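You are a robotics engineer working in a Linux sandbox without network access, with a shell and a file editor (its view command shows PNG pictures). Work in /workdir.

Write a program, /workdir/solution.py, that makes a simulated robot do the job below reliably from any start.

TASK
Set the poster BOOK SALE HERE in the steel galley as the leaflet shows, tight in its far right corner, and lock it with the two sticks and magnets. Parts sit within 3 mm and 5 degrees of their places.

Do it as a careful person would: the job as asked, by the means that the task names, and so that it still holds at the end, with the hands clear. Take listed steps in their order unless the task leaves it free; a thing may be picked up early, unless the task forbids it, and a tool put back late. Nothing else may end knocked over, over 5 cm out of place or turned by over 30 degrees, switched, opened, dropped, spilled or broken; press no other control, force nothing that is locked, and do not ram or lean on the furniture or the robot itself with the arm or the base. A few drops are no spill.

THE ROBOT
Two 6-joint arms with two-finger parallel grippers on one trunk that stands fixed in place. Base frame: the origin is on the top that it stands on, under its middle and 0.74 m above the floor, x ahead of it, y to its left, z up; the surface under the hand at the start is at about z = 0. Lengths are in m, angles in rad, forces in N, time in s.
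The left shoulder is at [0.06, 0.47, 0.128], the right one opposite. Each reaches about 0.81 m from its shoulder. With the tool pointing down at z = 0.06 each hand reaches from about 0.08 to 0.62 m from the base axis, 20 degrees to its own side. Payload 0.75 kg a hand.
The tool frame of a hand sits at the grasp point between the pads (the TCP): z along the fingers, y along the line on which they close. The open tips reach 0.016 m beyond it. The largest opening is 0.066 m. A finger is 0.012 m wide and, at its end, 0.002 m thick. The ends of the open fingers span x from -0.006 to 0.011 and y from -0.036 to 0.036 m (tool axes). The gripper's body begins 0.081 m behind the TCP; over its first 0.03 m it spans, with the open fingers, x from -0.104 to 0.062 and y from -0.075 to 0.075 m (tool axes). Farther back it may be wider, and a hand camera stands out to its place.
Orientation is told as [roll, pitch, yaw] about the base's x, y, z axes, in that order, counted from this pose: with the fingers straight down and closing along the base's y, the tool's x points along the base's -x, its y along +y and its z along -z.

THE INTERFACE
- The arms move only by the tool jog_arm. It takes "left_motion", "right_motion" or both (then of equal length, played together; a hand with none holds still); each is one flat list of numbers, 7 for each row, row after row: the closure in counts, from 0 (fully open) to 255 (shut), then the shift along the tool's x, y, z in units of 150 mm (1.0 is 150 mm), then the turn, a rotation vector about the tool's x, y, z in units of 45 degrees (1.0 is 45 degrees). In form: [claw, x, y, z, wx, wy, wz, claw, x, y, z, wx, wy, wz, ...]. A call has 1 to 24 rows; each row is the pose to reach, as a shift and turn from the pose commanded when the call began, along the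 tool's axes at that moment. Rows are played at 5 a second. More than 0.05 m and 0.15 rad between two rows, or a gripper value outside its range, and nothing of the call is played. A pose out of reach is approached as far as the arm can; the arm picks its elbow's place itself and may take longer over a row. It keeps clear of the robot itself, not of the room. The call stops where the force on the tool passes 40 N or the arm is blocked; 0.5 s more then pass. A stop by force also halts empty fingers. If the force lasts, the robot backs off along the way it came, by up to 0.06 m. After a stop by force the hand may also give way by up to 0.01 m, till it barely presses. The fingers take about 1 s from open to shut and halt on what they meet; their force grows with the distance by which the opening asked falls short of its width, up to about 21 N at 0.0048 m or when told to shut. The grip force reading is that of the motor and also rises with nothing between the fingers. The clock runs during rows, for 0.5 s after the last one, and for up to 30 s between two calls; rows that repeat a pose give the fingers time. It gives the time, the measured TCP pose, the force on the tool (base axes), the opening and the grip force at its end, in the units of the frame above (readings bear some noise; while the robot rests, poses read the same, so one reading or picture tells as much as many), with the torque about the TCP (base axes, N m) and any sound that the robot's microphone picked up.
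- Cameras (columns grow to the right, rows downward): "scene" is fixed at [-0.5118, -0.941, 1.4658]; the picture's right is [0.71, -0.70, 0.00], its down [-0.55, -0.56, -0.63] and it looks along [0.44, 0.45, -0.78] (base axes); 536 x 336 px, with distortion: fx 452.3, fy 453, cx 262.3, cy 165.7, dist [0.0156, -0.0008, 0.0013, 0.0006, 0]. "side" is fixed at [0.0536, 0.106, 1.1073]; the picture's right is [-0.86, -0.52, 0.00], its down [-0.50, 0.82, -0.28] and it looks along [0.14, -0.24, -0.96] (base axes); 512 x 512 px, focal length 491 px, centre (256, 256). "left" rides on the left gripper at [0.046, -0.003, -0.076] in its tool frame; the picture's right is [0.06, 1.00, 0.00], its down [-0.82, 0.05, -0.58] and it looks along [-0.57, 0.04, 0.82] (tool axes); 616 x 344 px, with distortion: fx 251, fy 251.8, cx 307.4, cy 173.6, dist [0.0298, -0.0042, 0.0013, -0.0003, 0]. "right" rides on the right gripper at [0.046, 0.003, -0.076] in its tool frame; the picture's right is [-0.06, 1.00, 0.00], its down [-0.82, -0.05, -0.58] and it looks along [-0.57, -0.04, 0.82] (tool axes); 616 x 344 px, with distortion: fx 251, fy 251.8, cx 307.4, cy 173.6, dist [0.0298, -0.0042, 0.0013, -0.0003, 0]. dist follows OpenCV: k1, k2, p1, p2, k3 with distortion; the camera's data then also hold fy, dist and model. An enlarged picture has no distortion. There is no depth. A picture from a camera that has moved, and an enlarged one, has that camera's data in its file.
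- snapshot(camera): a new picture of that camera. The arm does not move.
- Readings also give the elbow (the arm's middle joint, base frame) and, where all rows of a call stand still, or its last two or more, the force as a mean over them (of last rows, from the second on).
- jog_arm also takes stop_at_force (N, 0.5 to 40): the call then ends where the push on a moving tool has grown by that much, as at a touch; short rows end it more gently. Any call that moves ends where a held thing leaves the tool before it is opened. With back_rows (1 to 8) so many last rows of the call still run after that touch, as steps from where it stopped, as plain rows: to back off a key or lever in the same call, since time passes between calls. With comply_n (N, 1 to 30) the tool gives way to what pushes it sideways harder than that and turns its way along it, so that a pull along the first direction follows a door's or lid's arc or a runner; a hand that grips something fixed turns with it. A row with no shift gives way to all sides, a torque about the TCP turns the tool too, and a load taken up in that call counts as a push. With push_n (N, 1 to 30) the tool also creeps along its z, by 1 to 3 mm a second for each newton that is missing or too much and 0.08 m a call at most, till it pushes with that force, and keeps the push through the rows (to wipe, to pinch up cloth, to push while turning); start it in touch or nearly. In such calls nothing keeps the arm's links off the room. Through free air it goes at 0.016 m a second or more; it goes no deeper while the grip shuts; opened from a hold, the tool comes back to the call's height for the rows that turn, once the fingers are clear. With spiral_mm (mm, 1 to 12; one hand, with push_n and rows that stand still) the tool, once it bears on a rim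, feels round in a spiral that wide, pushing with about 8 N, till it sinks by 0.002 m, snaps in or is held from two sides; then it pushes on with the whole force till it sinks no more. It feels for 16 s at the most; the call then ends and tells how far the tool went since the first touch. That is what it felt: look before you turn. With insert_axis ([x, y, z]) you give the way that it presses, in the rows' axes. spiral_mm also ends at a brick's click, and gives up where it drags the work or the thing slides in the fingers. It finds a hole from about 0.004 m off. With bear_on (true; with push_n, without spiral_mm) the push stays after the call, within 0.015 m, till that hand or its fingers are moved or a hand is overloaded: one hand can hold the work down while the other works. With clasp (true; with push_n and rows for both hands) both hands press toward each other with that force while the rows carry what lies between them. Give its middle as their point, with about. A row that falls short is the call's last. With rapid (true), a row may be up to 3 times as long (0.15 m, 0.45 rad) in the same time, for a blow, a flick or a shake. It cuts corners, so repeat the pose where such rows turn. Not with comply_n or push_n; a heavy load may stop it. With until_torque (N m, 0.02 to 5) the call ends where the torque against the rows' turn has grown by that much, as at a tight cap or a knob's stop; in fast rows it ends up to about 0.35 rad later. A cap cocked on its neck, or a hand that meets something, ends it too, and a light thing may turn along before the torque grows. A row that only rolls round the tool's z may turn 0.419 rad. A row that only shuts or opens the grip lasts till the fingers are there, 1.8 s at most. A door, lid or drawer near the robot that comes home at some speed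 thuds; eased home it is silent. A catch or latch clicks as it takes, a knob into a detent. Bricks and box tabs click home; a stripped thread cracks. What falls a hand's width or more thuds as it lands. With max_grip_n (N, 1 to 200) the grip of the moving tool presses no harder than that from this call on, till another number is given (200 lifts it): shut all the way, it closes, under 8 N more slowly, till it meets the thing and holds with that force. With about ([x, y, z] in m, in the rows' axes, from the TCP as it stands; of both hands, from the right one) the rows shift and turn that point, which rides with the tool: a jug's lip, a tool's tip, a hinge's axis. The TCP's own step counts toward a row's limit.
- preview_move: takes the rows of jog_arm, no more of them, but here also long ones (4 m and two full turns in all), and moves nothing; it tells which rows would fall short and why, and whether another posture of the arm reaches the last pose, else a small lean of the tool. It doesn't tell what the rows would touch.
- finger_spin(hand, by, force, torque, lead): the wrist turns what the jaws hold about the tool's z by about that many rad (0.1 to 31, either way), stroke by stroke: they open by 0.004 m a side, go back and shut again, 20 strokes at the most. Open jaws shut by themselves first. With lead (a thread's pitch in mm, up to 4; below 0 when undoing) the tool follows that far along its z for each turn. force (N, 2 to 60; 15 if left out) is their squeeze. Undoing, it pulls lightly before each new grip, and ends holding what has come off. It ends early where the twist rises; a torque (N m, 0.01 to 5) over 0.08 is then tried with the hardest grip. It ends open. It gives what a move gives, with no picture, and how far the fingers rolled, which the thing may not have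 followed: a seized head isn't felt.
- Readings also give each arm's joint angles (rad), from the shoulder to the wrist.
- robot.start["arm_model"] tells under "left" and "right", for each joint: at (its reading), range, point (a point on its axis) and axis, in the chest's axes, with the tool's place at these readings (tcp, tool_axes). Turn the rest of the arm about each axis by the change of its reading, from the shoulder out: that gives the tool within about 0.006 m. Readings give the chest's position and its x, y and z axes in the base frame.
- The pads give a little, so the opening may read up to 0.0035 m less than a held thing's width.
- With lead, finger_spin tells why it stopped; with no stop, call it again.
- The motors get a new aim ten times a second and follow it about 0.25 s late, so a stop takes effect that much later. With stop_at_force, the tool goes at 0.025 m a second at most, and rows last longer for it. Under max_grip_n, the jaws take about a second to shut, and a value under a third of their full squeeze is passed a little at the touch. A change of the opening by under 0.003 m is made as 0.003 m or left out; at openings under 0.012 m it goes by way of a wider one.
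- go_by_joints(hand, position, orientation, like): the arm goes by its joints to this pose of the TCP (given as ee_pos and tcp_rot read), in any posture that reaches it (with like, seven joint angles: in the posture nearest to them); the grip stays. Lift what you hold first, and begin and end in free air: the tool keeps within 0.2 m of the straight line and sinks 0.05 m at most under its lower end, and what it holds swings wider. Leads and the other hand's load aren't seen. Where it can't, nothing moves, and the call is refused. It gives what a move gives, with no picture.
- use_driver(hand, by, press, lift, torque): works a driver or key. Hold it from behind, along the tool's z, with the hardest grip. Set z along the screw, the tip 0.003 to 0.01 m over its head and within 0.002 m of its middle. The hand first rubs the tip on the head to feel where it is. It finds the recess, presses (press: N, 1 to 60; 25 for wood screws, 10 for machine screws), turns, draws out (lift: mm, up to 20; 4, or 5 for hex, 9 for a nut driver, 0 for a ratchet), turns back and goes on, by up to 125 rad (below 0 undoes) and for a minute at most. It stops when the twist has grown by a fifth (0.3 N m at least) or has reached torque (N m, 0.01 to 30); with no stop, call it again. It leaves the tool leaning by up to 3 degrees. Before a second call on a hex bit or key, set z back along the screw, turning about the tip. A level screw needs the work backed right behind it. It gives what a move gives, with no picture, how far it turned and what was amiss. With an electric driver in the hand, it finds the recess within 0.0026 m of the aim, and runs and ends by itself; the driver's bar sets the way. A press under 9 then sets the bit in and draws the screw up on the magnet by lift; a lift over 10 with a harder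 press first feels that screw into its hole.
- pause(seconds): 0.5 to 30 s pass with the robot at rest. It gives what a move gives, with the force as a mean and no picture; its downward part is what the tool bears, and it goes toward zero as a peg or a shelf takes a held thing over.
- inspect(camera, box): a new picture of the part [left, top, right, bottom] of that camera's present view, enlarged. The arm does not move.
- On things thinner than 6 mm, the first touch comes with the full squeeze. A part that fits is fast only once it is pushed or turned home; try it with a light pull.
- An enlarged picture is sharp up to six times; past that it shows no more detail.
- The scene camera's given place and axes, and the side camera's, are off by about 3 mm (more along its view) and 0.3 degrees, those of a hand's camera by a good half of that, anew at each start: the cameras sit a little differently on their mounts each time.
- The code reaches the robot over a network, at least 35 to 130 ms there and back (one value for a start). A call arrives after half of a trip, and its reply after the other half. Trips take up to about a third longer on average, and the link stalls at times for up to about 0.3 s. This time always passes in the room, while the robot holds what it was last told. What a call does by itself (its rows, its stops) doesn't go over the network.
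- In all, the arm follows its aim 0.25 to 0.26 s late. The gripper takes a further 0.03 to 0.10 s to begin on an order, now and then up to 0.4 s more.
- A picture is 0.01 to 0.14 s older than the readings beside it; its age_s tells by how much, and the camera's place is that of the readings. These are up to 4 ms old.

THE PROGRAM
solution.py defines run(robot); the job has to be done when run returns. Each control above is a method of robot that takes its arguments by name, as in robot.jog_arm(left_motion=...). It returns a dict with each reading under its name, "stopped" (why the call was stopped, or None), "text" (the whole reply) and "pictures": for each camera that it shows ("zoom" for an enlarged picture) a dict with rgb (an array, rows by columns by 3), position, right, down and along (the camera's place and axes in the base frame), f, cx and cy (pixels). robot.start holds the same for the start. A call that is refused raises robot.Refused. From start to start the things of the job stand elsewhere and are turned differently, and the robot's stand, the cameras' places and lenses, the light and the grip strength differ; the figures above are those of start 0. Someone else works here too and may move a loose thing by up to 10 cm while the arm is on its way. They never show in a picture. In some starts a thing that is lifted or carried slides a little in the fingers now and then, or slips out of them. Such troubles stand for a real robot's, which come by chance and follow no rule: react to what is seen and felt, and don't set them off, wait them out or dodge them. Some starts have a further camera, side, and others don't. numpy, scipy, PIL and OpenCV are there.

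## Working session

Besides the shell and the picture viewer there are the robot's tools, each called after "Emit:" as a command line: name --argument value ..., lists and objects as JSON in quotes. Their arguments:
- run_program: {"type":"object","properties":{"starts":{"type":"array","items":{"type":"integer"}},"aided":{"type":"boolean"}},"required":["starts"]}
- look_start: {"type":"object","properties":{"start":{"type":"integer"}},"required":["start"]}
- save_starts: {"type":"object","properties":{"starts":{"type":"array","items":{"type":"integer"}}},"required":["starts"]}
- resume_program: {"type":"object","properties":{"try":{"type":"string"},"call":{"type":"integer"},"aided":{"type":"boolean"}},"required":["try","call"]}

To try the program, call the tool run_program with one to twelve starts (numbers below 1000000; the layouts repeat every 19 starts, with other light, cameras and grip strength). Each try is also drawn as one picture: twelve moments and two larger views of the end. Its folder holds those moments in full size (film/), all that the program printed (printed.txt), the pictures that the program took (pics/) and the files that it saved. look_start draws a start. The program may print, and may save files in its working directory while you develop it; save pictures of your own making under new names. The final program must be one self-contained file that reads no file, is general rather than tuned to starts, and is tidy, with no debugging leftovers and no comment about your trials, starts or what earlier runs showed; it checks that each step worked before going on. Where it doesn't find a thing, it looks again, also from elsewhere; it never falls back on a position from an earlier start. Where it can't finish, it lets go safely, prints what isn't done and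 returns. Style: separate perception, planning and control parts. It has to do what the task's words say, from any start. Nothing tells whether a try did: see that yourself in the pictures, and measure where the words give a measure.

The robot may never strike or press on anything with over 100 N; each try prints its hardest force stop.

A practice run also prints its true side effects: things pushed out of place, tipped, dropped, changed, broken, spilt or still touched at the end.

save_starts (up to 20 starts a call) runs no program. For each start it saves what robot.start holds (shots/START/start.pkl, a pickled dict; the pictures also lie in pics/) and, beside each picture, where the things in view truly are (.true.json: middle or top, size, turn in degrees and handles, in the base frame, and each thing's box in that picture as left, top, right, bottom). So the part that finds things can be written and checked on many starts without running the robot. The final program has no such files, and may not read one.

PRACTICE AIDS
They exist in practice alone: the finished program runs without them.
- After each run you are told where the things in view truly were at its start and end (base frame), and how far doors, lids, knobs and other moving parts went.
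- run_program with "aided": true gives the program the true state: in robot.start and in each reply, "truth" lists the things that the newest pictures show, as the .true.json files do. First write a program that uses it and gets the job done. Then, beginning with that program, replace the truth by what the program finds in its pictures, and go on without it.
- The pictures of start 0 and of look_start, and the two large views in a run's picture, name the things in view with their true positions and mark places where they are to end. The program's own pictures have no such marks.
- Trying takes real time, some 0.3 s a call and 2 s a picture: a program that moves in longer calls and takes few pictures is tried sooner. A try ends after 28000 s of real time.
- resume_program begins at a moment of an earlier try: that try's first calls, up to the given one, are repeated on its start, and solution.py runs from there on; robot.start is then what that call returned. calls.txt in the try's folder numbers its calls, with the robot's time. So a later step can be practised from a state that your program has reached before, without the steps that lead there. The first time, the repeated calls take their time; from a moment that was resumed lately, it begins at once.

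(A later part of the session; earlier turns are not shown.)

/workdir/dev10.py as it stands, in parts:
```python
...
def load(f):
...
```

```bash
cd /workdir; cat src/4_vision.py
```

```text
# ======================================================================================
# Perception: one picture
# ======================================================================================

def camera_pose(picture):
    axes = np.array([picture["right"], picture["down"], picture["along"]]).T
    return frame(orthonormal(axes), picture["position"])


def classify(rgb):
    """Which pixels have the colour of which material."""
    r, g, b = np.moveaxis((rgb + 3) / (rgb + 3).sum(-1, keepdims=True), -1, 0)
    grey = (np.abs(g - (r + b) / 2) < 0.035) & (r - b < 0.07) & (b - r < 0.09)
    green = (g - r > 0.05) & (g - b > 0.015)
    return {STEEL: grey & ~green, BOARD: green, INK: grey,
            WOOD: (r - b > 0.085) & (r - g < 0.15) & (b > 0.16),
            RED: (r - g > 0.2) & (g - b < 0.035),
            BROWN: (r - g > 0.115) & (r - g < 0.36) & (g - b > 0.035),
            BLUE: b - r > 0.18,
            YELLOW: (b < 0.175) & (r - g < 0.14) & (g - b > 0.18)}


class View:
    """A hand camera's picture, its pose T, and the part of it that the fingers leave free."""

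    def __init__(self, picture, mount, gap):
        self.rgb = cv2.GaussianBlur(picture["rgb"].astype(np.float32), (0, 0), 0.7)
        self.focal = np.array([picture["f"], picture.get("fy", picture["f"])])
        self.centre = np.array([picture["cx"], picture["cy"]]) - 0.5
        self.distortion = np.array(picture.get("dist", np.zeros(5)), float)
        self.size = np.array(self.rgb.shape[1::-1])
        self.T = mount
        self.free = np.ones(self.rgb.shape[:2], np.uint8)
        for rings in on_both_fingers(FINGER_RINGS, gap):
            for i in range(len(rings) - 1):
                hull = self.outline(rings[i:i + 2].reshape(-1, 3))
                cv2.fillConvexPoly(self.free, hull, 0)
                cv2.polylines(self.free, [hull], True, 0, 6 if i == 0 else 16)

    @property
    def eye(self):
        return self.T[:3, 3]

    def project(self, points):
        local = (np.asarray(points) - self.eye) @ self.T[:3, :3]
        depth = np.maximum(local[..., 2], 1e-3)
        x, y = np.clip(local[..., 0] / depth, -2.5, 2.5), np.clip(local[..., 1] / depth, -2.5, 2.5)
        k1, k2, p1, p2 = self.distortion[:4]
        r2 = x * x + y * y
        k = 1 + r2 * (k1 + r2 * k2)
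        return np.stack([x * k + 2 * p1 * x * y + p2 * (r2 + 2 * x * x),
                         y * k + 2 * p2 * x * y + p1 * (r2 + 2 * y * y)], -1) * self.focal + self.centre

    def on_level(self, pixels, z):
        """Where the rays through these pixels meet the height z."""
        K = np.array([[self.focal[0], 0, self.centre[0]], [0, self.focal[1], self.centre[1]], [0, 0, 1]])
        xy = cv2.undistortPoints(np.asarray(pixels, float).reshape(-1, 1, 2), K, self.distortion).reshape(-1, 2)
        rays = np.c_[xy, np.ones(len(xy))] @ self.T[:3, :3].T
        return self.eye + rays * (z - self.eye[2]) / np.minimum(rays[:, 2:], -1e-3)

    def sample(self, pixels):
        pixels = pixels.astype(np.float32)
        return cv2.remap(self.rgb, pixels[..., 0], pixels[..., 1], cv2.INTER_LINEAR)

    def sees(self, pixels, margin=3):
        inside = ((pixels >= margin) & (pixels < self.size - 1 - margin)).all(-1)
        index = np.where(inside[..., None], pixels + 0.5, 0).astype(int)
        return inside & (self.free[index[..., 1], index[..., 0]] > 0)

    def pixels_per_mm(self, point):
        return self.focal[0] * MM / norm(point - self.eye)

    def outline(self, points):
        return cv2.convexHull(self.project(points).round().astype(np.int32))

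    def silhouette(self, bodies):
        mask = np.zeros_like(self.free)
        for body in bodies:
            for corners in body.corners().reshape(-1, 8, 3):
                if ((corners - self.eye) @ self.T[:3, 2]).min() > 0.02:
                    cv2.fillConvexPoly(mask, self.outline(corners), 1)
        return mask

    def share_seen(self, body, others=()):
        """How much of the body lies in the picture, hidden neither by the fingers nor by others."""
        points = apply(body.T, body.shape.edges[::7, 0])
        seen = self.sees(self.project(points))
        return np.mean(seen & (cast_rays(self.eye, points, others)[0] > 0.97)) if seen.any() else 0.0

    def from_above(self, z, cell, region=(-0.04, 0.64, -0.68, 0.68)):
        """The picture laid out on the height z: points, their colours, and which of them are seen."""
        x, y = np.meshgrid(np.arange(*region[:2], cell), np.arange(*region[2:], cell), indexing="ij")
        points = np.stack([x, y, np.full_like(x, z)], -1)
        pixels, rays = self.project(points), unit(points - self.eye)
        seen = self.sees(pixels, 1) & (rays @ self.T[:3, 2] > 0.2) & (rays[..., 2] < -0.5)
        return points, self.sample(pixels), seen


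def cast_rays(eye, points, bodies):
    """The first box on each ray: how far it is (1 at the point), its material, and the z of its face's normal."""
    rays = (points - eye).astype(np.float32)
    far, material, up = np.full(len(rays), 9.0), np.full(len(rays), TABLE), np.ones(len(rays))
    for body in bodies:
        R = body.T[:3, :3]
        origin, local = (eye - body.centre) @ R, (rays @ R.astype(np.float32)).T
        inverse = 1 / np.where(np.abs(local) < 1e-9, 1e-9, local)
        for low, high in body.shape.boxes:
            a, b = (low - origin)[:, None] * inverse, (high - origin)[:, None] * inverse
            entries = np.minimum(a, b)
            entry = entries.max(0)
            hit = np.flatnonzero((entry < np.maximum(a, b).min(0)) & (entry < far) & (entry > 0))
            axis = entries[:, hit].argmax(0)
            far[hit], material[hit] = entry[hit], body.shape.material
            up[hit] = -np.sign(inverse[axis, hit]) * R[2, axis]
    return far, material, up


def expected_edges(view, bodies, others):
    """The bodies' edge samples that should show, with the material and facing inside and outside of each."""
    columns = []
    for i, body in enumerate(bodies):
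        edges = body.shape.edges @ body.T[:3, :3].T
        edges[:, 0] += body.centre
        facing = np.einsum("nij,nj->ni", edges[:, 2:], unit(view.eye - edges[:, 0]))
        rim = (facing[:, 0] > 0) != (facing[:, 1] > 0)
        k = np.where(body.shape.is_ink, rim, facing.max(1) > 0.03) & view.sees(view.project(edges[:, 0]))
        columns.append((np.full(k.sum(), i), edges[k], rim[k], body.shape.is_ink[k]))
    owner, edges, rim, ink = (np.concatenate(column) for column in zip(*columns))
    points = edges[:, 0]
    outward = unit(np.cross(points - view.eye, edges[:, 1]))
    outward *= np.where((outward * (edges[:, 2] + edges[:, 3])).sum(1) < 0, -1, 1)[:, None]
    distance = norm(points - view.eye, axis=1)
    step = np.clip(distance / view.focal[0], 0.3 * MM, MM)
    beside = np.vstack([points - step[:, None] * outward, points + step[:, None] * outward])
    far, material, up = (a.reshape(2, -1) for a in cast_rays(view.eye, beside, [*bodies, *others]))
    depth = (far - 1) * distance
    own = np.array([body.shape.material for body in bodies])[owner]
    material[0, ink] = INK
    flush = (material[0] == material[1]) & (np.abs(up[0] - up[1]) < 0.5) & (np.abs(depth[0] - depth[1]) < 5 * MM)
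    k = (depth.max(0) > -2 * step - MM) & np.where(ink, material[1] == WOOD, material[0] == own)
    k &= ~(flush & (rim | (up[0] > 0.5)))
    points, pixels = points[k], view.project(points[k])
    along = unit(view.project(points + 1e-4 * edges[k, 1]) - pixels)
    across = np.c_[-along[:, 1], along[:, 0]]
    across *= np.sign((across * (view.project(points + 1e-4 * outward[k]) - pixels)).sum(1))[:, None]
    return SimpleNamespace(owner=owner[k], points=points, pixels=pixels, along=along, across=across,
                           material=material[:, k], up=up[:, k], ink=ink[k])


def match_edges(view, edges, reach):
    """For each expected edge, the four likeliest steps of colour across it: their distances and weights."""
    steps = np.arange(-int(reach) - 3, int(reach) + 4)
    line = edges.pixels[:, None] + steps[None, :, None] * edges.across[:, None]
    rgb = np.mean([view.sample(line + side * edges.along[:, None]) for side in (-1.3, 0, 1.3)], 0) + 4
    seen = view.sees(line, 1)
    light = rgb.sum(2)
    chroma = rgb / light[..., None]
    inner, outer = CHROMA[edges.material]
    change = chroma[:, 4:] - chroma[:, :-4]
    toward = (change * unit(outer - inner)[:, None]).sum(2)
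    by_colour = np.clip(toward / (0.35 * norm(outer - inner, axis=1)[:, None] + 0.004), 0, 1)
    by_colour *= toward > 0.6 * norm(change, axis=2)

    # Where both sides have much the same colour, the brightness tells: tops are brighter than sides.
    same = edges.material[0] == edges.material[1]
    plain = same | np.isin(edges.material, (WOOD, TABLE)).all(0)
    up = edges.up
    sign = (same * np.where(np.abs(up[0] - up[1]) > 0.5, np.sign(up[1] - up[0]), -1 * (up[0] > 0.5)))[:, None]
    brighter = (light[:, 4:] - light[:, :-4]) / (light[:, 4:] + light[:, :-4])
    stray = np.maximum(norm(chroma[:, 4:] - outer[:, None], axis=2), norm(chroma[:, :-4] - inner[:, None], axis=2))
    by_light = np.clip(np.where(sign == 0, np.abs(brighter), sign * brighter) / 0.06, 0, 1)
    by_light *= np.clip(2 - 1.3 * stray / (0.05 + 0.35 * norm(inner - 1 / 3, axis=1)[:, None]), 0, 1)

    fitting = np.where(plain[:, None], by_light, by_colour) * (seen[:, :-4] & seen[:, 4:])
    slope = norm(rgb[:, 3:-1] - rgb[:, 1:-3], axis=2)
    before, here, after = slope[:, :-2], slope[:, 1:-1], slope[:, 2:]
    weight = ((here >= before) & (here > after)) * fitting[:, 1:-1] * here / (here + 10)
    fraction = np.clip(0.5 * (before - after) / np.minimum(before - 2 * here + after, -1e-6), -1, 1)
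    best = np.argsort(-weight, axis=1)[:, :4]
    return (np.take_along_axis(steps[3:-3] + fraction, best, 1), np.take_along_axis(weight, best, 1),
            np.where(plain, 0.5, 1.0))


def fit(view, bodies, others, reaches, prior=None, means=None):
    """Moves the camera and the bodies onto the picture's edges, searching so many pixels far in turn.

    prior is the joint covariance of the camera's and the bodies' poses about their means; without
    it the camera stays. Gives the joint covariance after the fit, and for each body how many edge
    samples show and what share of them was found.
    """
    things = [view, *bodies]
    means = means or [thing.T for thing in things]
    if prior is None:
        prior = block_diag(1e-14 * np.eye(6), *[body.cov for body in bodies])
    information = stiffness = np.linalg.inv(prior)
    count = found = np.zeros(len(bodies))
    for reach in reaches:
        edges = expected_edges(view, bodies, others)
        if len(edges.owner) == 0:
            break
        distances, weights, trust = match_edges(view, edges, reach)
        slope = np.stack([((view.project(edges.points + 1e-5 * axis) - edges.pixels) * edges.across).sum(1) / 1e-5
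                          for axis in np.eye(3)], 1)
        J = np.zeros((len(slope), len(prior)))
        J[:, :6] = -np.c_[slope, np.cross(edges.points - view.eye, slope)]
        for i, body in enumerate(bodies):
            k = edges.owner == i
            J[k, 6 * i + 6:6 * i + 12] = np.c_[slope[k], np.cross(edges.points[k] - body.centre, slope[k])]
        pull = stiffness @ np.concatenate([offset(thing.T, mean) for thing, mean in zip(things, means)])
        change = np.zeros(len(prior))
        for width in np.geomspace(max(reach / 2, 0.8), max(reach / 8, 0.6), 6):
            likely = weights * np.exp(-0.5 * ((distances - (J @ change)[:, None]) / width) ** 2)
            total = likely.sum(1)
            weight = trust * total / (total + 0.1) / (1 + 0.25 * width ** 2)
            information = stiffness + (J.T * weight) @ J
            aim = (likely * distances).sum(1) / np.maximum(total, 1e-9)
            change = np.linalg.solve(information, J.T @ (weight * aim) - pull)
        for thing, part in zip(things, change.reshape(-1, 6)):
            thing.T = moved(thing.T, part)
        hit = (np.minimum(2 * weights, 1) * np.exp(-0.5 * (distances - (J @ change)[:, None]) ** 2)).max(1)
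        count, found = (np.bincount(edges.owner, w, len(bodies)) for w in (trust, trust * hit))
    cov = np.linalg.inv(information)
    return SimpleNamespace(cov=cov, covs=[cov[i:i + 6, i:i + 6] for i in range(6, len(cov), 6)],
                           count=count, score=found / np.maximum(count, 1e-9))


def measure_mount(views):
    """The shift of the camera in the tool frame that puts the open fingers' outlines where they show."""
    back = np.arange(2, 28, 2.0)[:, None]
    outer, inner = np.array([0.196, 0.458, -1]), np.array([-0.344, 0.092, -1])
    points = np.vstack([[7.36, 5.27, 16] + back * outer, [-1.68, 0, 16] + back * inner]) * MM
    directions = np.repeat([outer, inner], len(back), 0)
    is_outer = np.tile(np.arange(len(points)) < len(back), 2)
    steps, shifts = np.arange(-14, 14.1, 0.25), []
    for view, gap in views:
        at = np.vstack(on_both_fingers(points, gap))
        pixels = view.project(at)
        along = unit(view.project(np.vstack(on_both_fingers(points + 1e-4 * directions, gap))) - pixels)
        across = np.c_[-along[:, 1], along[:, 0]]
        across *= np.where(is_outer, -np.sign(across[:, 1]), -np.sign(across[:, 0] * at[:, 1]))[:, None]
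        light = view.sample(pixels[:, None] + steps[None, :, None] * across[:, None]).sum(2)
        rise = np.maximum(light[:, 4:] - light[:, :-4], 0)
        contrast = rise / (light[:, 4:] + light[:, :-4] + 30)
        near = rise ** 2 * (np.abs(np.arange(rise.shape[1]) - contrast.argmax(1)[:, None]) <= 8)
        distance = near @ steps[2:-2] / np.maximum(near.sum(1), 1e-9)
        J = np.stack([((view.project(at - 1e-5 * axis) - pixels) * across).sum(1) / 1e-5 for axis in np.eye(3)], 1)
        weight = clear = 1.0 * (contrast.max(1) > 0.1)
        for _ in range(10):
            shift = np.linalg.solve((J.T * weight) @ J + 1e4 * np.eye(3), J.T @ (weight * distance))
            weight = clear / (1 + ((distance - J @ shift) / 0.5) ** 2)
        shifts.append(shift)
    return np.median(shifts, 0)


def find_galley(view):
    """The rough pose of the grey tray on the green board, and how well it fits there."""
    cell = 4 * MM
    points, rgb, seen = view.from_above(FLOOR_Z + 4 * MM, cell)
    colours = classify(rgb)
    evidence = (seen * (1.0 * colours[STEEL] - colours[BOARD])).astype(np.float32)
    grid = np.stack(np.meshgrid(*[np.arange(-42, 43) * cell] * 2, indexing="ij"), -1)
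    half = np.array([DEPTH + WALL, WIDTH + 2 * WALL]) * MM / 2
    best = (-np.inf, None)
    for yaw in np.arange(-21, 22, 3) * DEG:
        outside = (np.abs(grid @ expm(yaw * EZ)[:2, :2]) - half).max(-1)
        pattern = np.where(outside < 0, 1.0, -2.0 * (outside < 24 * MM)).astype(np.float32)
        match = cv2.GaussianBlur(cv2.filter2D(evidence, -1, pattern, borderType=cv2.BORDER_CONSTANT), (0, 0), 1)
        i, j = np.unravel_index(match.argmax(), match.shape)
        if match[i, j] > best[0]:
            corner = frame(p=[half[0] - WALL * MM, WALL * MM - half[1], 0])
            best = (match[i, j], planar([*points[i, j, :2], FLOOR_Z], yaw) @ corner)
    return best[1], best[0] / np.abs(pattern).sum()


class LetterReader:
    """Reads a block's letter by correlation with every letter at every turn."""

    CELL, HALF, TURNS = 1.5, 17, 36

    def __init__(self):
        face = [np.array([(-14.5, -20.5), (14.5, -20.5), (14.5, 20.5), (-14.5, 20.5)])]
        self.turns = np.arange(self.TURNS) * 2 * np.pi / self.TURNS
        self.faces = np.array([self._paint(face, turn).ravel() for turn in self.turns])
        letters = -np.array([[cv2.GaussianBlur(self._paint(glyph_rings(letter), turn), (0, 0), 0.7).ravel()
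                              for letter in GLYPHS] for turn in self.turns])
        faces = self.faces[:, None]
        letters -= (letters * faces).sum(2, keepdims=True) / faces.sum(2, keepdims=True)
        self.letters = letters * faces / np.sqrt((letters ** 2 * faces).sum(2, keepdims=True))

    def _paint(self, rings, turn):
        size = 4 * (2 * self.HALF + 1)
        image, R = np.zeros((size, size), np.uint8), expm(turn * EZ)[:2, :2]
        cv2.fillPoly(image, [((ring @ R.T / self.CELL * 4 + size / 2 - 0.5) * 16).round().astype(np.int32)
                             for ring in rings], 255, shift=4)
        return cv2.resize(image, None, fx=0.25, fy=0.25, interpolation=cv2.INTER_AREA).astype(np.float32) / 255

    def read(self, view, block, slack):
        """(correlation, letter, pose), best first, for a block whose face lies within slack cells of this one's."""
        ticks = np.arange(-self.HALF - slack, self.HALF + slack + 1) * self.CELL * MM
        x, y = np.meshgrid(ticks, ticks)
        pixels = view.project(apply(block, np.stack([x, y, np.full_like(x, 10 * MM)], -1)))
        seen = view.sees(pixels, 1)
        if seen.sum() < 100:
            return []
        woodiness = view.sample(pixels) @ np.float32([1, 0, -0.6])
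        woodiness = np.where(seen, woodiness - woodiness[seen].mean(), 0)
        side = 2 * self.HALF + 1
        windows = np.lib.stride_tricks.sliding_window_view(woodiness, (side, side)).reshape(-1, side * side)
        area = self.faces.sum(1)
        energy = windows ** 2 @ self.faces.T - (windows @ self.faces.T) ** 2 / area + 40 * area
        match = (windows @ self.letters.reshape(-1, side * side).T).reshape(len(windows), self.TURNS, -1)
        match /= np.sqrt(energy)[..., None]
        readings = []
        for i, letter in enumerate(GLYPHS):
            best = match[..., i].max(0).argmax()
            for turn in (best, (best + self.TURNS // 2) % self.TURNS):
                window = match[:, turn, i].argmax()
                row, column = np.array(divmod(window, 2 * slack + 1)) - slack
                pose = block @ planar(np.array([column, row, 0]) * self.CELL * MM, self.turns[turn])
                readings.append((match[window, turn, i], letter, pose))
        return sorted(readings, key=lambda reading: -reading[0])

    def correlation(self, view, block):
        return max((match for match, letter, pose in self.read(view, block.T, 0)
                    if letter == block.kind and pose[:3, 0] @ block.T[:3, 0] > 0.99), default=0.0)


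READER = LetterReader()


def fit_alone(view, body, others, within=4):
    """Fits one body, searching so many mm far, and notes its score; gives the count of its edge samples."""
    scale = view.pixels_per_mm(body.centre)
    result = fit(view, [body], others, (3 + within * scale, 2 + within * scale / 2, 3))
    body.cov, body.score = result.covs[0], result.score[0]
    return result.count[0]


def find_blocks(view, known, others):
    """The blocks with their letter up that are not among the known bodies."""
    points, rgb, seen = view.from_above(27 * MM, 2 * MM)
    colours = classify(rgb)
    ink, wood = ((colours[material] & seen).astype(np.uint8) for material in (INK, WOOD))
    ink &= 1 - cv2.morphologyEx(ink, cv2.MORPH_OPEN, np.ones((9, 9), np.uint8))
    disc = cv2.getStructuringElement(cv2.MORPH_ELLIPSE, (19, 19)).astype(np.float32)
    ink, wood = (cv2.filter2D(mask.astype(np.float32), -1, disc / disc.sum()) for mask in (ink, wood))
    blocky = np.minimum(ink, 1.5 * wood) + 0.3 * np.minimum(ink + wood, 1) * (ink > 0.1)
    blocky = cv2.GaussianBlur(blocky, (0, 0), 2)
    peaks = (blocky == cv2.dilate(blocky, np.ones((11, 11)))) & (blocky > 0.33) & seen
    found = []
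    for point in points[peaks][np.argsort(-blocky[peaks])]:
        if any(body.shape.letter and norm((body.centre - point)[:2]) < 0.022 for body in known + found):
            continue
        block = identify_block(view, point - 10 * MM * EZ, known + others + found)
        if block:
            found.append(block)
    return found


def identify_block(view, point, others):
    readings = READER.read(view, frame(p=point), 7)
    if not readings or readings[0][0] < 0.35:
        return None
    if readings[0][0] < 0.72:
        face = apply(readings[0][2], 10 * MM * EZ)
        for azimuth in np.arange(6) * np.pi / 3:
            R = expm(0.35 * np.array([np.cos(azimuth), np.sin(azimuth), 0]))
            readings += READER.read(view, frame(R, face - 10 * MM * R[:, 2]), 3)[:4]
        readings.sort(key=lambda reading: -reading[0])
    best, merit = None, 1.25
    for match, letter, pose in readings[:4]:
        if match < max(0.5, readings[0][0] - 0.12):
            break
        block = Body(letter, pose, spread(8, 10, 12, 8))
        fit_alone(view, block, others)
        match = READER.correlation(view, block)
        if min(match, block.score) > 0.55 and match + block.score > merit and view.share_seen(block, others) > 0.8:
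            best, merit = block, match + block.score
    return best


def slide_to_ends(view, body, others, within):
    """Slides a bar along itself to where its colour is."""
    half, up = body.shape.size[0] / 2, np.abs(body.T[2, :3]).argmax()
    top = body.centre + body.T[:3, up] * np.sign(body.T[2, up]) * body.shape.size[up] / 2
    run = np.arange(-half - within, half + within, MM)
    points = top + run[:, None] * body.T[:3, 0]
    pixels = view.project(points)
    seen = view.sees(pixels, 1) & (cast_rays(view.eye, points, others)[0] > 0.98)
    evidence = seen * (2.0 * classify(view.sample(pixels[None])[0])[body.shape.material] - 1)
    covered = np.convolve(evidence, np.ones(round(2 * half / MM)), "valid")
    shifts = (np.arange(len(covered)) - len(covered) // 2) * MM
    best = (covered - 20 * np.abs(shifts)).argmax()
    if covered[best] > covered[len(covered) // 2] + 2:
        along = np.r_[body.T[:3, 0], 0, 0, 0]
        body.T, body.cov = shifted(body.T, shifts[best] * along[:3]), body.cov + np.outer(along, along) * (4 * MM) ** 2


def resting_rolls(kind):
    """The turns about its length at which a bar or magnet can lie."""
    return (0, 120 * DEG, -120 * DEG) if kind == "magnet" else (0, 90 * DEG)


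def find_coloured(view, known, others):
    """The strips, sticks and magnets that are not among the known bodies."""
    colours = classify(view.rgb)
    unexplained = view.free & (1 - cv2.dilate(view.silhouette(known), np.ones((7, 7), np.uint8)))
    found = []
    for kind in ("side stick", "foot stick", "strip", "magnet"):
        shape = SHAPES[kind]
        coloured = colours[shape.material] & (view.free > 0)
        mask = cv2.morphologyEx(coloured & unexplained, cv2.MORPH_OPEN, np.ones((3, 3), np.uint8))
        count, labels = cv2.connectedComponents(mask)
        for label in range(1, count):
            pixels = np.argwhere(labels == label)[:, ::-1]
            if len(pixels) < 60:
                continue
            points = view.on_level(pixels[::1 + len(pixels) // 400], 17 * MM)
            area = len(pixels) * (MM / view.pixels_per_mm(points.mean(0))) ** 2
            if 0.3 < area / (shape.size[0] * shape.size[1]) < 8:
                body = identify_coloured(view, kind, points, coloured, known + others + found)
                if body and not any(other.kind == kind and overlap(other, body) for other in found):
                    found.append(body)
    return found


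def overlap(a, b):
    return (np.abs(apply(inv(a.T), b.centre)) < a.shape.size / 2 + [0, 4 * MM, 15 * MM]).all()


def identify_coloured(view, kind, points, coloured, others):
    shape, middle = SHAPES[kind], points.mean(0)
    direction = np.linalg.svd(points[:, :2] - middle[:2], full_matrices=False)[2][0]
    turns = [0] if shape.is_bar else np.arange(6) * np.pi / 6
    around = cv2.circle(np.zeros_like(view.free), tuple(view.project(middle).astype(int).tolist()),
                        int(0.6 * shape.size[0] / MM * view.pixels_per_mm(middle)), 1, -1) > 0

    def agreement(body):
        drawn = (view.silhouette([body]) & view.free) > 0
        return (drawn & coloured).sum() / max((drawn | (coloured & around)).sum(), 1)

    guesses = []
    for roll, turn in itertools.product(resting_rolls(kind), turns):
        R = expm((np.arctan2(direction[1], direction[0]) + turn) * EZ) @ expm(roll * EX)
        bulk = R @ np.average(shape.boxes.mean(1), 0, np.prod(shape.boxes[:, 1] - shape.boxes[:, 0], 1))
        body = Body(kind, frame(R, middle - bulk), spread(8, 6, 6, 10))
        if shape.is_bar:
            slide_to_ends(view, body, others, 50 * MM)
        guesses.append(body)
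    best, merit = None, 1.1
    for body in sorted(guesses, key=agreement, reverse=True)[:4]:
        fit_alone(view, body, others, 5)
        total = body.score + agreement(body) + 0.1 * (tilt_of(body.T) < 30 * DEG)
        if body.score > 0.45 and total > merit and view.share_seen(body, others) > (0.45 if shape.is_bar else 0.8):
            best, merit = body, total
    return best
```

View /workdir/start0/pics/000_scene.png

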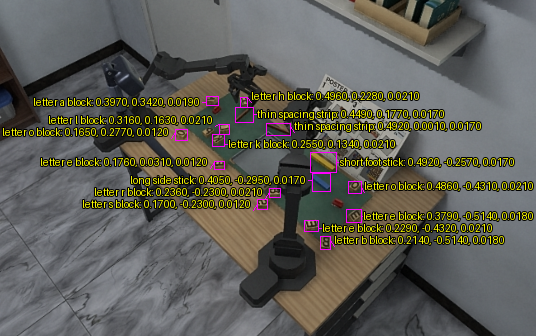

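View /workdir/start0/pics/000_side.png

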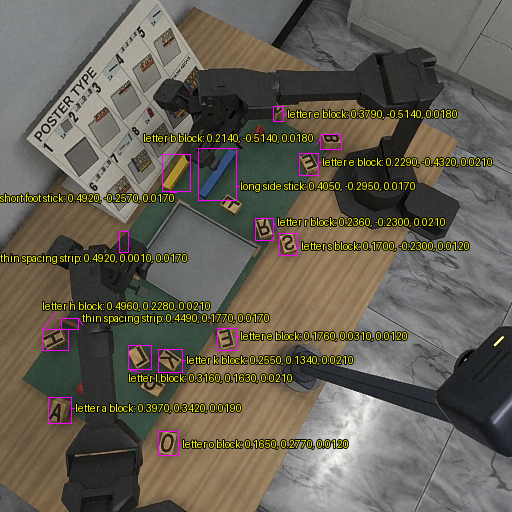

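```bash
cd /workdir; cat base.py; cat solution.py | sed -n 1,200p | tail -60; cat dev1.py; cat tools.py; sed -n 1,30p dev7.py; grep -n "def draw" -A22 vis.py; python -c "
import pickle
log,am,fixed=pickle.load(open('runs/005_start0/log.pkl','rb'))
print(len(log)); 
for e in log[:3]: print(type(e), e.keys() if isinstance(e,dict) else [type(x) for x in e])
"
```

```text
import numpy as np
from scipy.spatial.transform import Rotation as Rot
R0=np.diag([-1.,1,-1])
def rotm(rpy): return Rot.from_euler('xyz',rpy).as_matrix()@R0
def rpy(R): return Rot.from_matrix(R@R0).as_euler('xyz')
def expm(w): return Rot.from_rotvec(w).as_matrix()
def logm(R): return Rot.from_matrix(R).as_rotvec()
J=[0,1,3,4,5,6]
class Kin:
    def __init__(s,m,chest=(0,0,0.128)):
        s.at=np.array(m['at'])[J]; s.pt=np.array(m['point'])[J]+chest; s.ax=np.array(m['axis'])[J]; s.ax/=np.linalg.norm(s.ax,axis=1)[:,None]
        s.tcp=np.array(m['tcp'])+chest; u,_,v=np.linalg.svd(np.array(m['tool_axes']).T); s.R=u@v; s.range=np.array(m['range'])[J]
    def fk(s,q,jac=False):
        R=np.eye(3);t=np.zeros(3);A=[];P=[]
        for i in range(6):
            A.append(R@s.ax[i]);P.append(R@s.pt[i]+t)
            r=expm(s.ax[i]*(q[i]-s.at[i])); t=t+R@(s.pt[i]-r@s.pt[i]); R=R@r
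        p=R@s.tcp+t; Rt=R@s.R
        if not jac: return p,Rt
        A=np.array(A);P=np.array(P)
        return p,Rt,np.vstack([np.cross(A,p-P).T,A.T])
    def ik(s,p,R,q):
        q=np.array(q,float)
        for _ in range(50):
            a,b,Jm=s.fk(q,True); e=np.r_[p-a,logm(R@b.T)]
            if np.abs(e).max()<1e-7: break
            d=np.linalg.solve(Jm.T@Jm+1e-6*np.eye(6),Jm.T@e); q+=d*min(1,0.3/np.abs(d).max())
        return q
import pickle,time
class A:
    def __init__(s,robot,hand,log): s.r=robot;s.h=hand;s.log=log;s.claw=0;s.k=Kin(robot.start['arm_model'][hand])
    def rec(s,r,kind):
        s.log.append(dict(hand=s.h,kind=kind,p=s.p.copy(),R=s.R.copy(),r={k:v for k,v in r.items() if k not in('truth','text')},wall=time.time()))
    def go(s,p,o):
        r=s.r.go_by_joints(hand=s.h,position=list(p),orientation=list(o)); s.p=np.array(p,float); s.R=rotm(o); s.rec(r,'go'); return r
    def jog(s,p,R=None,step=0.04,hold=0,**kw):
        p=np.array(p,float); R=s.R if R is None else R
        d=s.R.T@(p-s.p); w=Rot.from_matrix(s.R.T@R).as_rotvec()
        n=int(max(1,np.ceil(np.linalg.norm(d)/step),np.ceil(np.linalg.norm(w)/0.14)))
        rows=[]
        for i in list(range(1,n+1))+[n]*hold: rows+=[s.claw,*(d*i/n/0.15),*(w*i/n/(np.pi/4))]
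        r=s.r.jog_arm(**{s.h+'_motion':[float(x) for x in rows]},**kw); s.p=p; s.R=R; s.rec(r,'jog'); return r
    def snap(s):
        r=s.r.snapshot(camera=s.h); s.rec(r,'snap')
def proj(p,X):
    d=np.array(X)-p['position']
    return p['cx']+p['f']*(d@p['right'])/(d@p['along']), p['cy']+p['f']*(d@p['down'])/(d@p['along'])
def ori(yaw,lean): return expm([0,0,np.radians(yaw)])@expm([0,-np.radians(lean),0])@R0
        return p,Rt,np.vstack([np.cross(A,p-P).T,A.T])
    def ik(s,p,R,q):
        q=np.array(q,float)
        for _ in range(50):
            a,b,Jm=s.fk(q,True); e=np.r_[p-a,logm(R@b.T)]
            if np.abs(e).max()<1e-7: break
            d=np.linalg.solve(Jm.T@Jm+1e-6*np.eye(6),Jm.T@e); q+=d*min(1,0.3/np.abs(d).max())
        return q
import pickle,time
class A:
    def __init__(s,robot,hand,log): s.r=robot;s.h=hand;s.log=log;s.claw=0;s.k=Kin(robot.start['arm_model'][hand])
    def rec(s,r,kind):
        s.log.append(dict(hand=s.h,kind=kind,p=s.p.copy(),R=s.R.copy(),r={k:v for k,v in r.items() if k not in('truth','text')},wall=time.time()))
    def go(s,p,o):
        r=s.r.go_by_joints(hand=s.h,position=list(p),orientation=list(o)); s.p=np.array(p,float); s.R=rotm(o); s.rec(r,'go'); return r
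    def jog(s,p,R=None,step=0.04,hold=0,**kw):
        p=np.array(p,float); R=s.R if R is None else R
        d=s.R.T@(p-s.p); w=Rot.from_matrix(s.R.T@R).as_rotvec()
        n=int(max(1,np.ceil(np.linalg.norm(d)/step),np.ceil(np.linalg.norm(w)/0.14)))
        rows=[]
        for i in list(range(1,n+1))+[n]*hold: rows+=[s.claw,*(d*i/n/0.15),*(w*i/n/(np.pi/4))]
        r=s.r.jog_arm(**{s.h+'_motion':[float(x) for x in rows]},**kw); s.p=p; s.R=R; s.rec(r,'jog'); return r
    def snap(s):
        r=s.r.snapshot(camera=s.h); s.rec(r,'snap')
def proj(p,X):
    d=np.array(X)-p['position']
    return p['cx']+p['f']*(d@p['right'])/(d@p['along']), p['cy']+p['f']*(d@p['down'])/(d@p['along'])
def ori(yaw,lean): return expm([0,0,np.radians(yaw)])@expm([0,-np.radians(lean),0])@R0
import os,socket
def run(robot):
    print(os.cpu_count(),socket.gethostname(),os.getcwd())
    log=[];t0=time.time()
    L=A(robot,'left',log);Rr=A(robot,'right',log)
    L.go([0.25,0.45,0.3],[0,0,0]); Rr.go([0.25,-0.45,0.3],[0,0,0])
    side=robot.start['pictures']['side']; zs=[]
    for roll in (0,90):
        R=ori(70,88)@expm([0,0,np.radians(roll)])
        Rr.go([0.3,0.0,0.2],rpy(R))
        u=np.array(proj(side,np.array([0.3,0,0.2])-0.04*R[:,2]))
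        zs.append((log[-1],robot.inspect(camera='side',box=[int(v) for v in np.r_[u-55,u+55]])['pictures']['zoom']))
    Rr.go([0.3,-0.3,0.25],[0,0,0])
    for a,sg in ((Rr,-1),(L,1)):
        a.jog([0.17,sg*0.15,0.08],ori(-sg*90,-10))
        for c in (0,60,100,140,180,220,255):
            a.claw=c; a.jog(a.p,hold=3); a.snap()
            if c in (0,255): zs.append((log[-1],robot.inspect(camera=a.h,box=[190,80,430,200])['pictures']['zoom']))
        a.claw=0; a.jog([0.3,sg*0.4,0.2],ori(0,0))
    rng=np.random.default_rng(0)
    for a,sg in ((Rr,-1),(L,1)):
        for r in (0.15,0.25,0.35,0.45,0.55,0.62):
            lean=max(0,(r-0.5)*250); az=-sg*0.5
            a.jog([0.06+r*np.cos(az),sg*0.47+r*np.sin(az),0.13] if r<0.45 else [0.06+r*np.cos(2*az),sg*0.47+r*np.sin(2*az),0.13],ori(np.degrees(az),lean),hold=1)
            q=a.k.ik(a.p,a.R,np.array(log[-1]['r'][a.h+'_joint angles'])[J])
            for k in range(3):
                d=rng.choice([-1,1],6)*np.array([.02,.04,.04,.03,.03,.03])
                for s in (1,-1):
                    p,R=a.k.fk(q+s*d); a.jog(p,R,step=0.01)
        a.jog([0.3,sg*0.4,0.2],ori(0,0))
    pickle.dump((log,robot.start['arm_model'],zs),open('log.pkl','wb'))
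    print(time.time()-t0)
import pickle,json,numpy as np,cv2
from tools import *
def proj(p,X):
    d=np.asarray(X)-p['position']; z=d@p['along']
    x=d@p['right']/z;y=d@p['down']/z
    if 'dist' in p:
        k1,k2,p1,p2,k3=p['dist'];r2=x*x+y*y;k=1+r2*(k1+r2*(k2+r2*k3))
        x,y=x*k+2*p1*x*y+p2*(r2+2*x*x),y*k+p1*(r2+2*y*y)+2*p2*x*y
    return np.stack([p['cx']+p['f']*x,p['cy']+p.get('fy',p['f'])*y],-1)
def truth(s): return json.load(open(f'shots/{s%19}/pics/000_side.true.json'))['things']
def patch(p,c,yaw,z,w=0.05,h=0.06,res=6000):
    u,v=np.meshgrid((np.arange(int(w*res))+.5)/res-w/2,h/2-(np.arange(int(h*res))+.5)/res)
    cs,sn=np.cos(yaw),np.sin(yaw)
    X=np.stack([c[0]+cs*u-sn*v,c[1]+sn*u+cs*v,0*u+z],-1)
    uv=proj(p,X).astype(np.float32)
    return cv2.remap(p['rgb'],uv[...,0],uv[...,1],cv2.INTER_CUBIC)
if __name__=='__main__':
    ims=[]
    for s in (9,10,14):
        Z=pickle.load(open(f'runs/006_start{s}/zoom.pkl','rb'))
        for t in truth(s):
            if 'block' not in t['name']: continue
            c,p=min([(c,p) for c,p in Z[1:] if c=='side'],key=lambda a:np.abs(proj(a[1],t['centre'])-256).max())
            ims.append(patch(p,t['centre'],np.radians(t['yaw']),t['centre'][2]+0.0115,res=3000)[:,:,::-1])
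    mosaic(ims,12,'tmp/a.png')
    Z=pickle.load(open(f'runs/006_start9/zoom.pkl','rb'))
    print([(c,p['f']) for c,p in Z][::8])
    mosaic([p['rgb'][:,:,::-1] for c,p in Z if c=='scene'][8:],4,'tmp/b.png',0.9)
import cv2, numpy as np
def mosaic(ims, cols, out, scale=1.0):
    ims=[cv2.imread(i) if isinstance(i,str) else i for i in ims]
    if scale!=1: ims=[cv2.resize(i,None,fx=scale,fy=scale,interpolation=cv2.INTER_CUBIC if scale>1 else cv2.INTER_AREA) for i in ims]
    H=max(i.shape[0] for i in ims);W=max(i.shape[1] for i in ims)
    rows=(len(ims)+cols-1)//cols
    o=np.zeros((H*rows,W*cols,3),np.uint8)
    for j,i in enumerate(ims):
        if i.ndim==2: i=cv2.cvtColor(i,cv2.COLOR_GRAY2BGR)
        o[(j//cols)*H:(j//cols)*H+i.shape[0],(j%cols)*W:(j%cols)*W+i.shape[1]]=i
    cv2.imwrite(out,o)
# true camera pose from truth bodies
from shapes import *
from dev1 import truth
from kin import rotm,Kin,J
from tools import *
import pickle,time,sys,json
def tbodies(s):
    out=[]
    for t in truth(s):
        n=t['name']
        if t['tilt']>1: continue
        if 'block' in n: L=n.split()[1].upper(); sh=BLOCKS[L]
        elif 'strip' in n: L='strip'; sh=STRIP
        elif 'side' in n: L='side'; sh=SIDE
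        elif 'foot' in n: L='foot'; sh=FOOT
        else: continue
        c=np.array(t['centre']); z0=0.009 if t['foot_top_z'][0]>0.005 else 0
        c[2]=z0+(0.0115 if 'block' in n else 0.008)
        out.append(Body(L,sh,frame(rz(np.radians(t['yaw'])),c),sig(0.3,0.1,0.05,0.3)))
    return out
def kabsch2(A,B):
    a,b=A.mean(0),B.mean(0); H=(A-a).T@(B-b); ang=np.arctan2(H[0,1]-H[1,0],H[0,0]+H[1,1]); R=rz(ang); t=np.r_[b,0]-R@np.r_[a,0]; return frame(R,t)
if __name__=='__main__':
  res=[]
  for s in range(6):
    log,m,fx=pickle.load(open(f'runs/005_start{s}/log.pkl','rb'))
    ims=[]
    for l in log:
        h=l['hand']
        if l['kind']!='snap': r=l['r']; cmd=l; continue
160:def draw(view,bodies,others=(),scale=2):
161-    im=cv2.resize(np.ascontiguousarray(view.raw[:,:,::-1]),None,fx=scale,fy=scale,interpolation=cv2.INTER_CUBIC)
162-    im[cv2.resize(view.free,None,fx=scale,fy=scale,interpolation=cv2.INTER_NEAREST)==0,0]=90
163-    e=find_edges(view,bodies,others,2)
164-    if len(e.who):
165-        hit=(np.minimum(e.w*2,1)*np.exp(-0.5*e.d**2)).max(1)
166-        for u,h in zip(e.uv,hit): cv2.circle(im,tuple(((u+.5)*scale*8-4).astype(int)),7,(0,255,0) if h>.5 else (0,0,255),-1,cv2.LINE_AA,3)
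167-    return im
52
<class 'dict'> dict_keys(['hand', 'kind', 'p', 'R', 'r', 'wall'])
<class 'dict'> dict_keys(['hand', 'kind', 'p', 'R', 'r', 'wall'])
<class 'dict'> dict_keys(['hand', 'kind', 'p', 'R', 'r', 'wall'])
```

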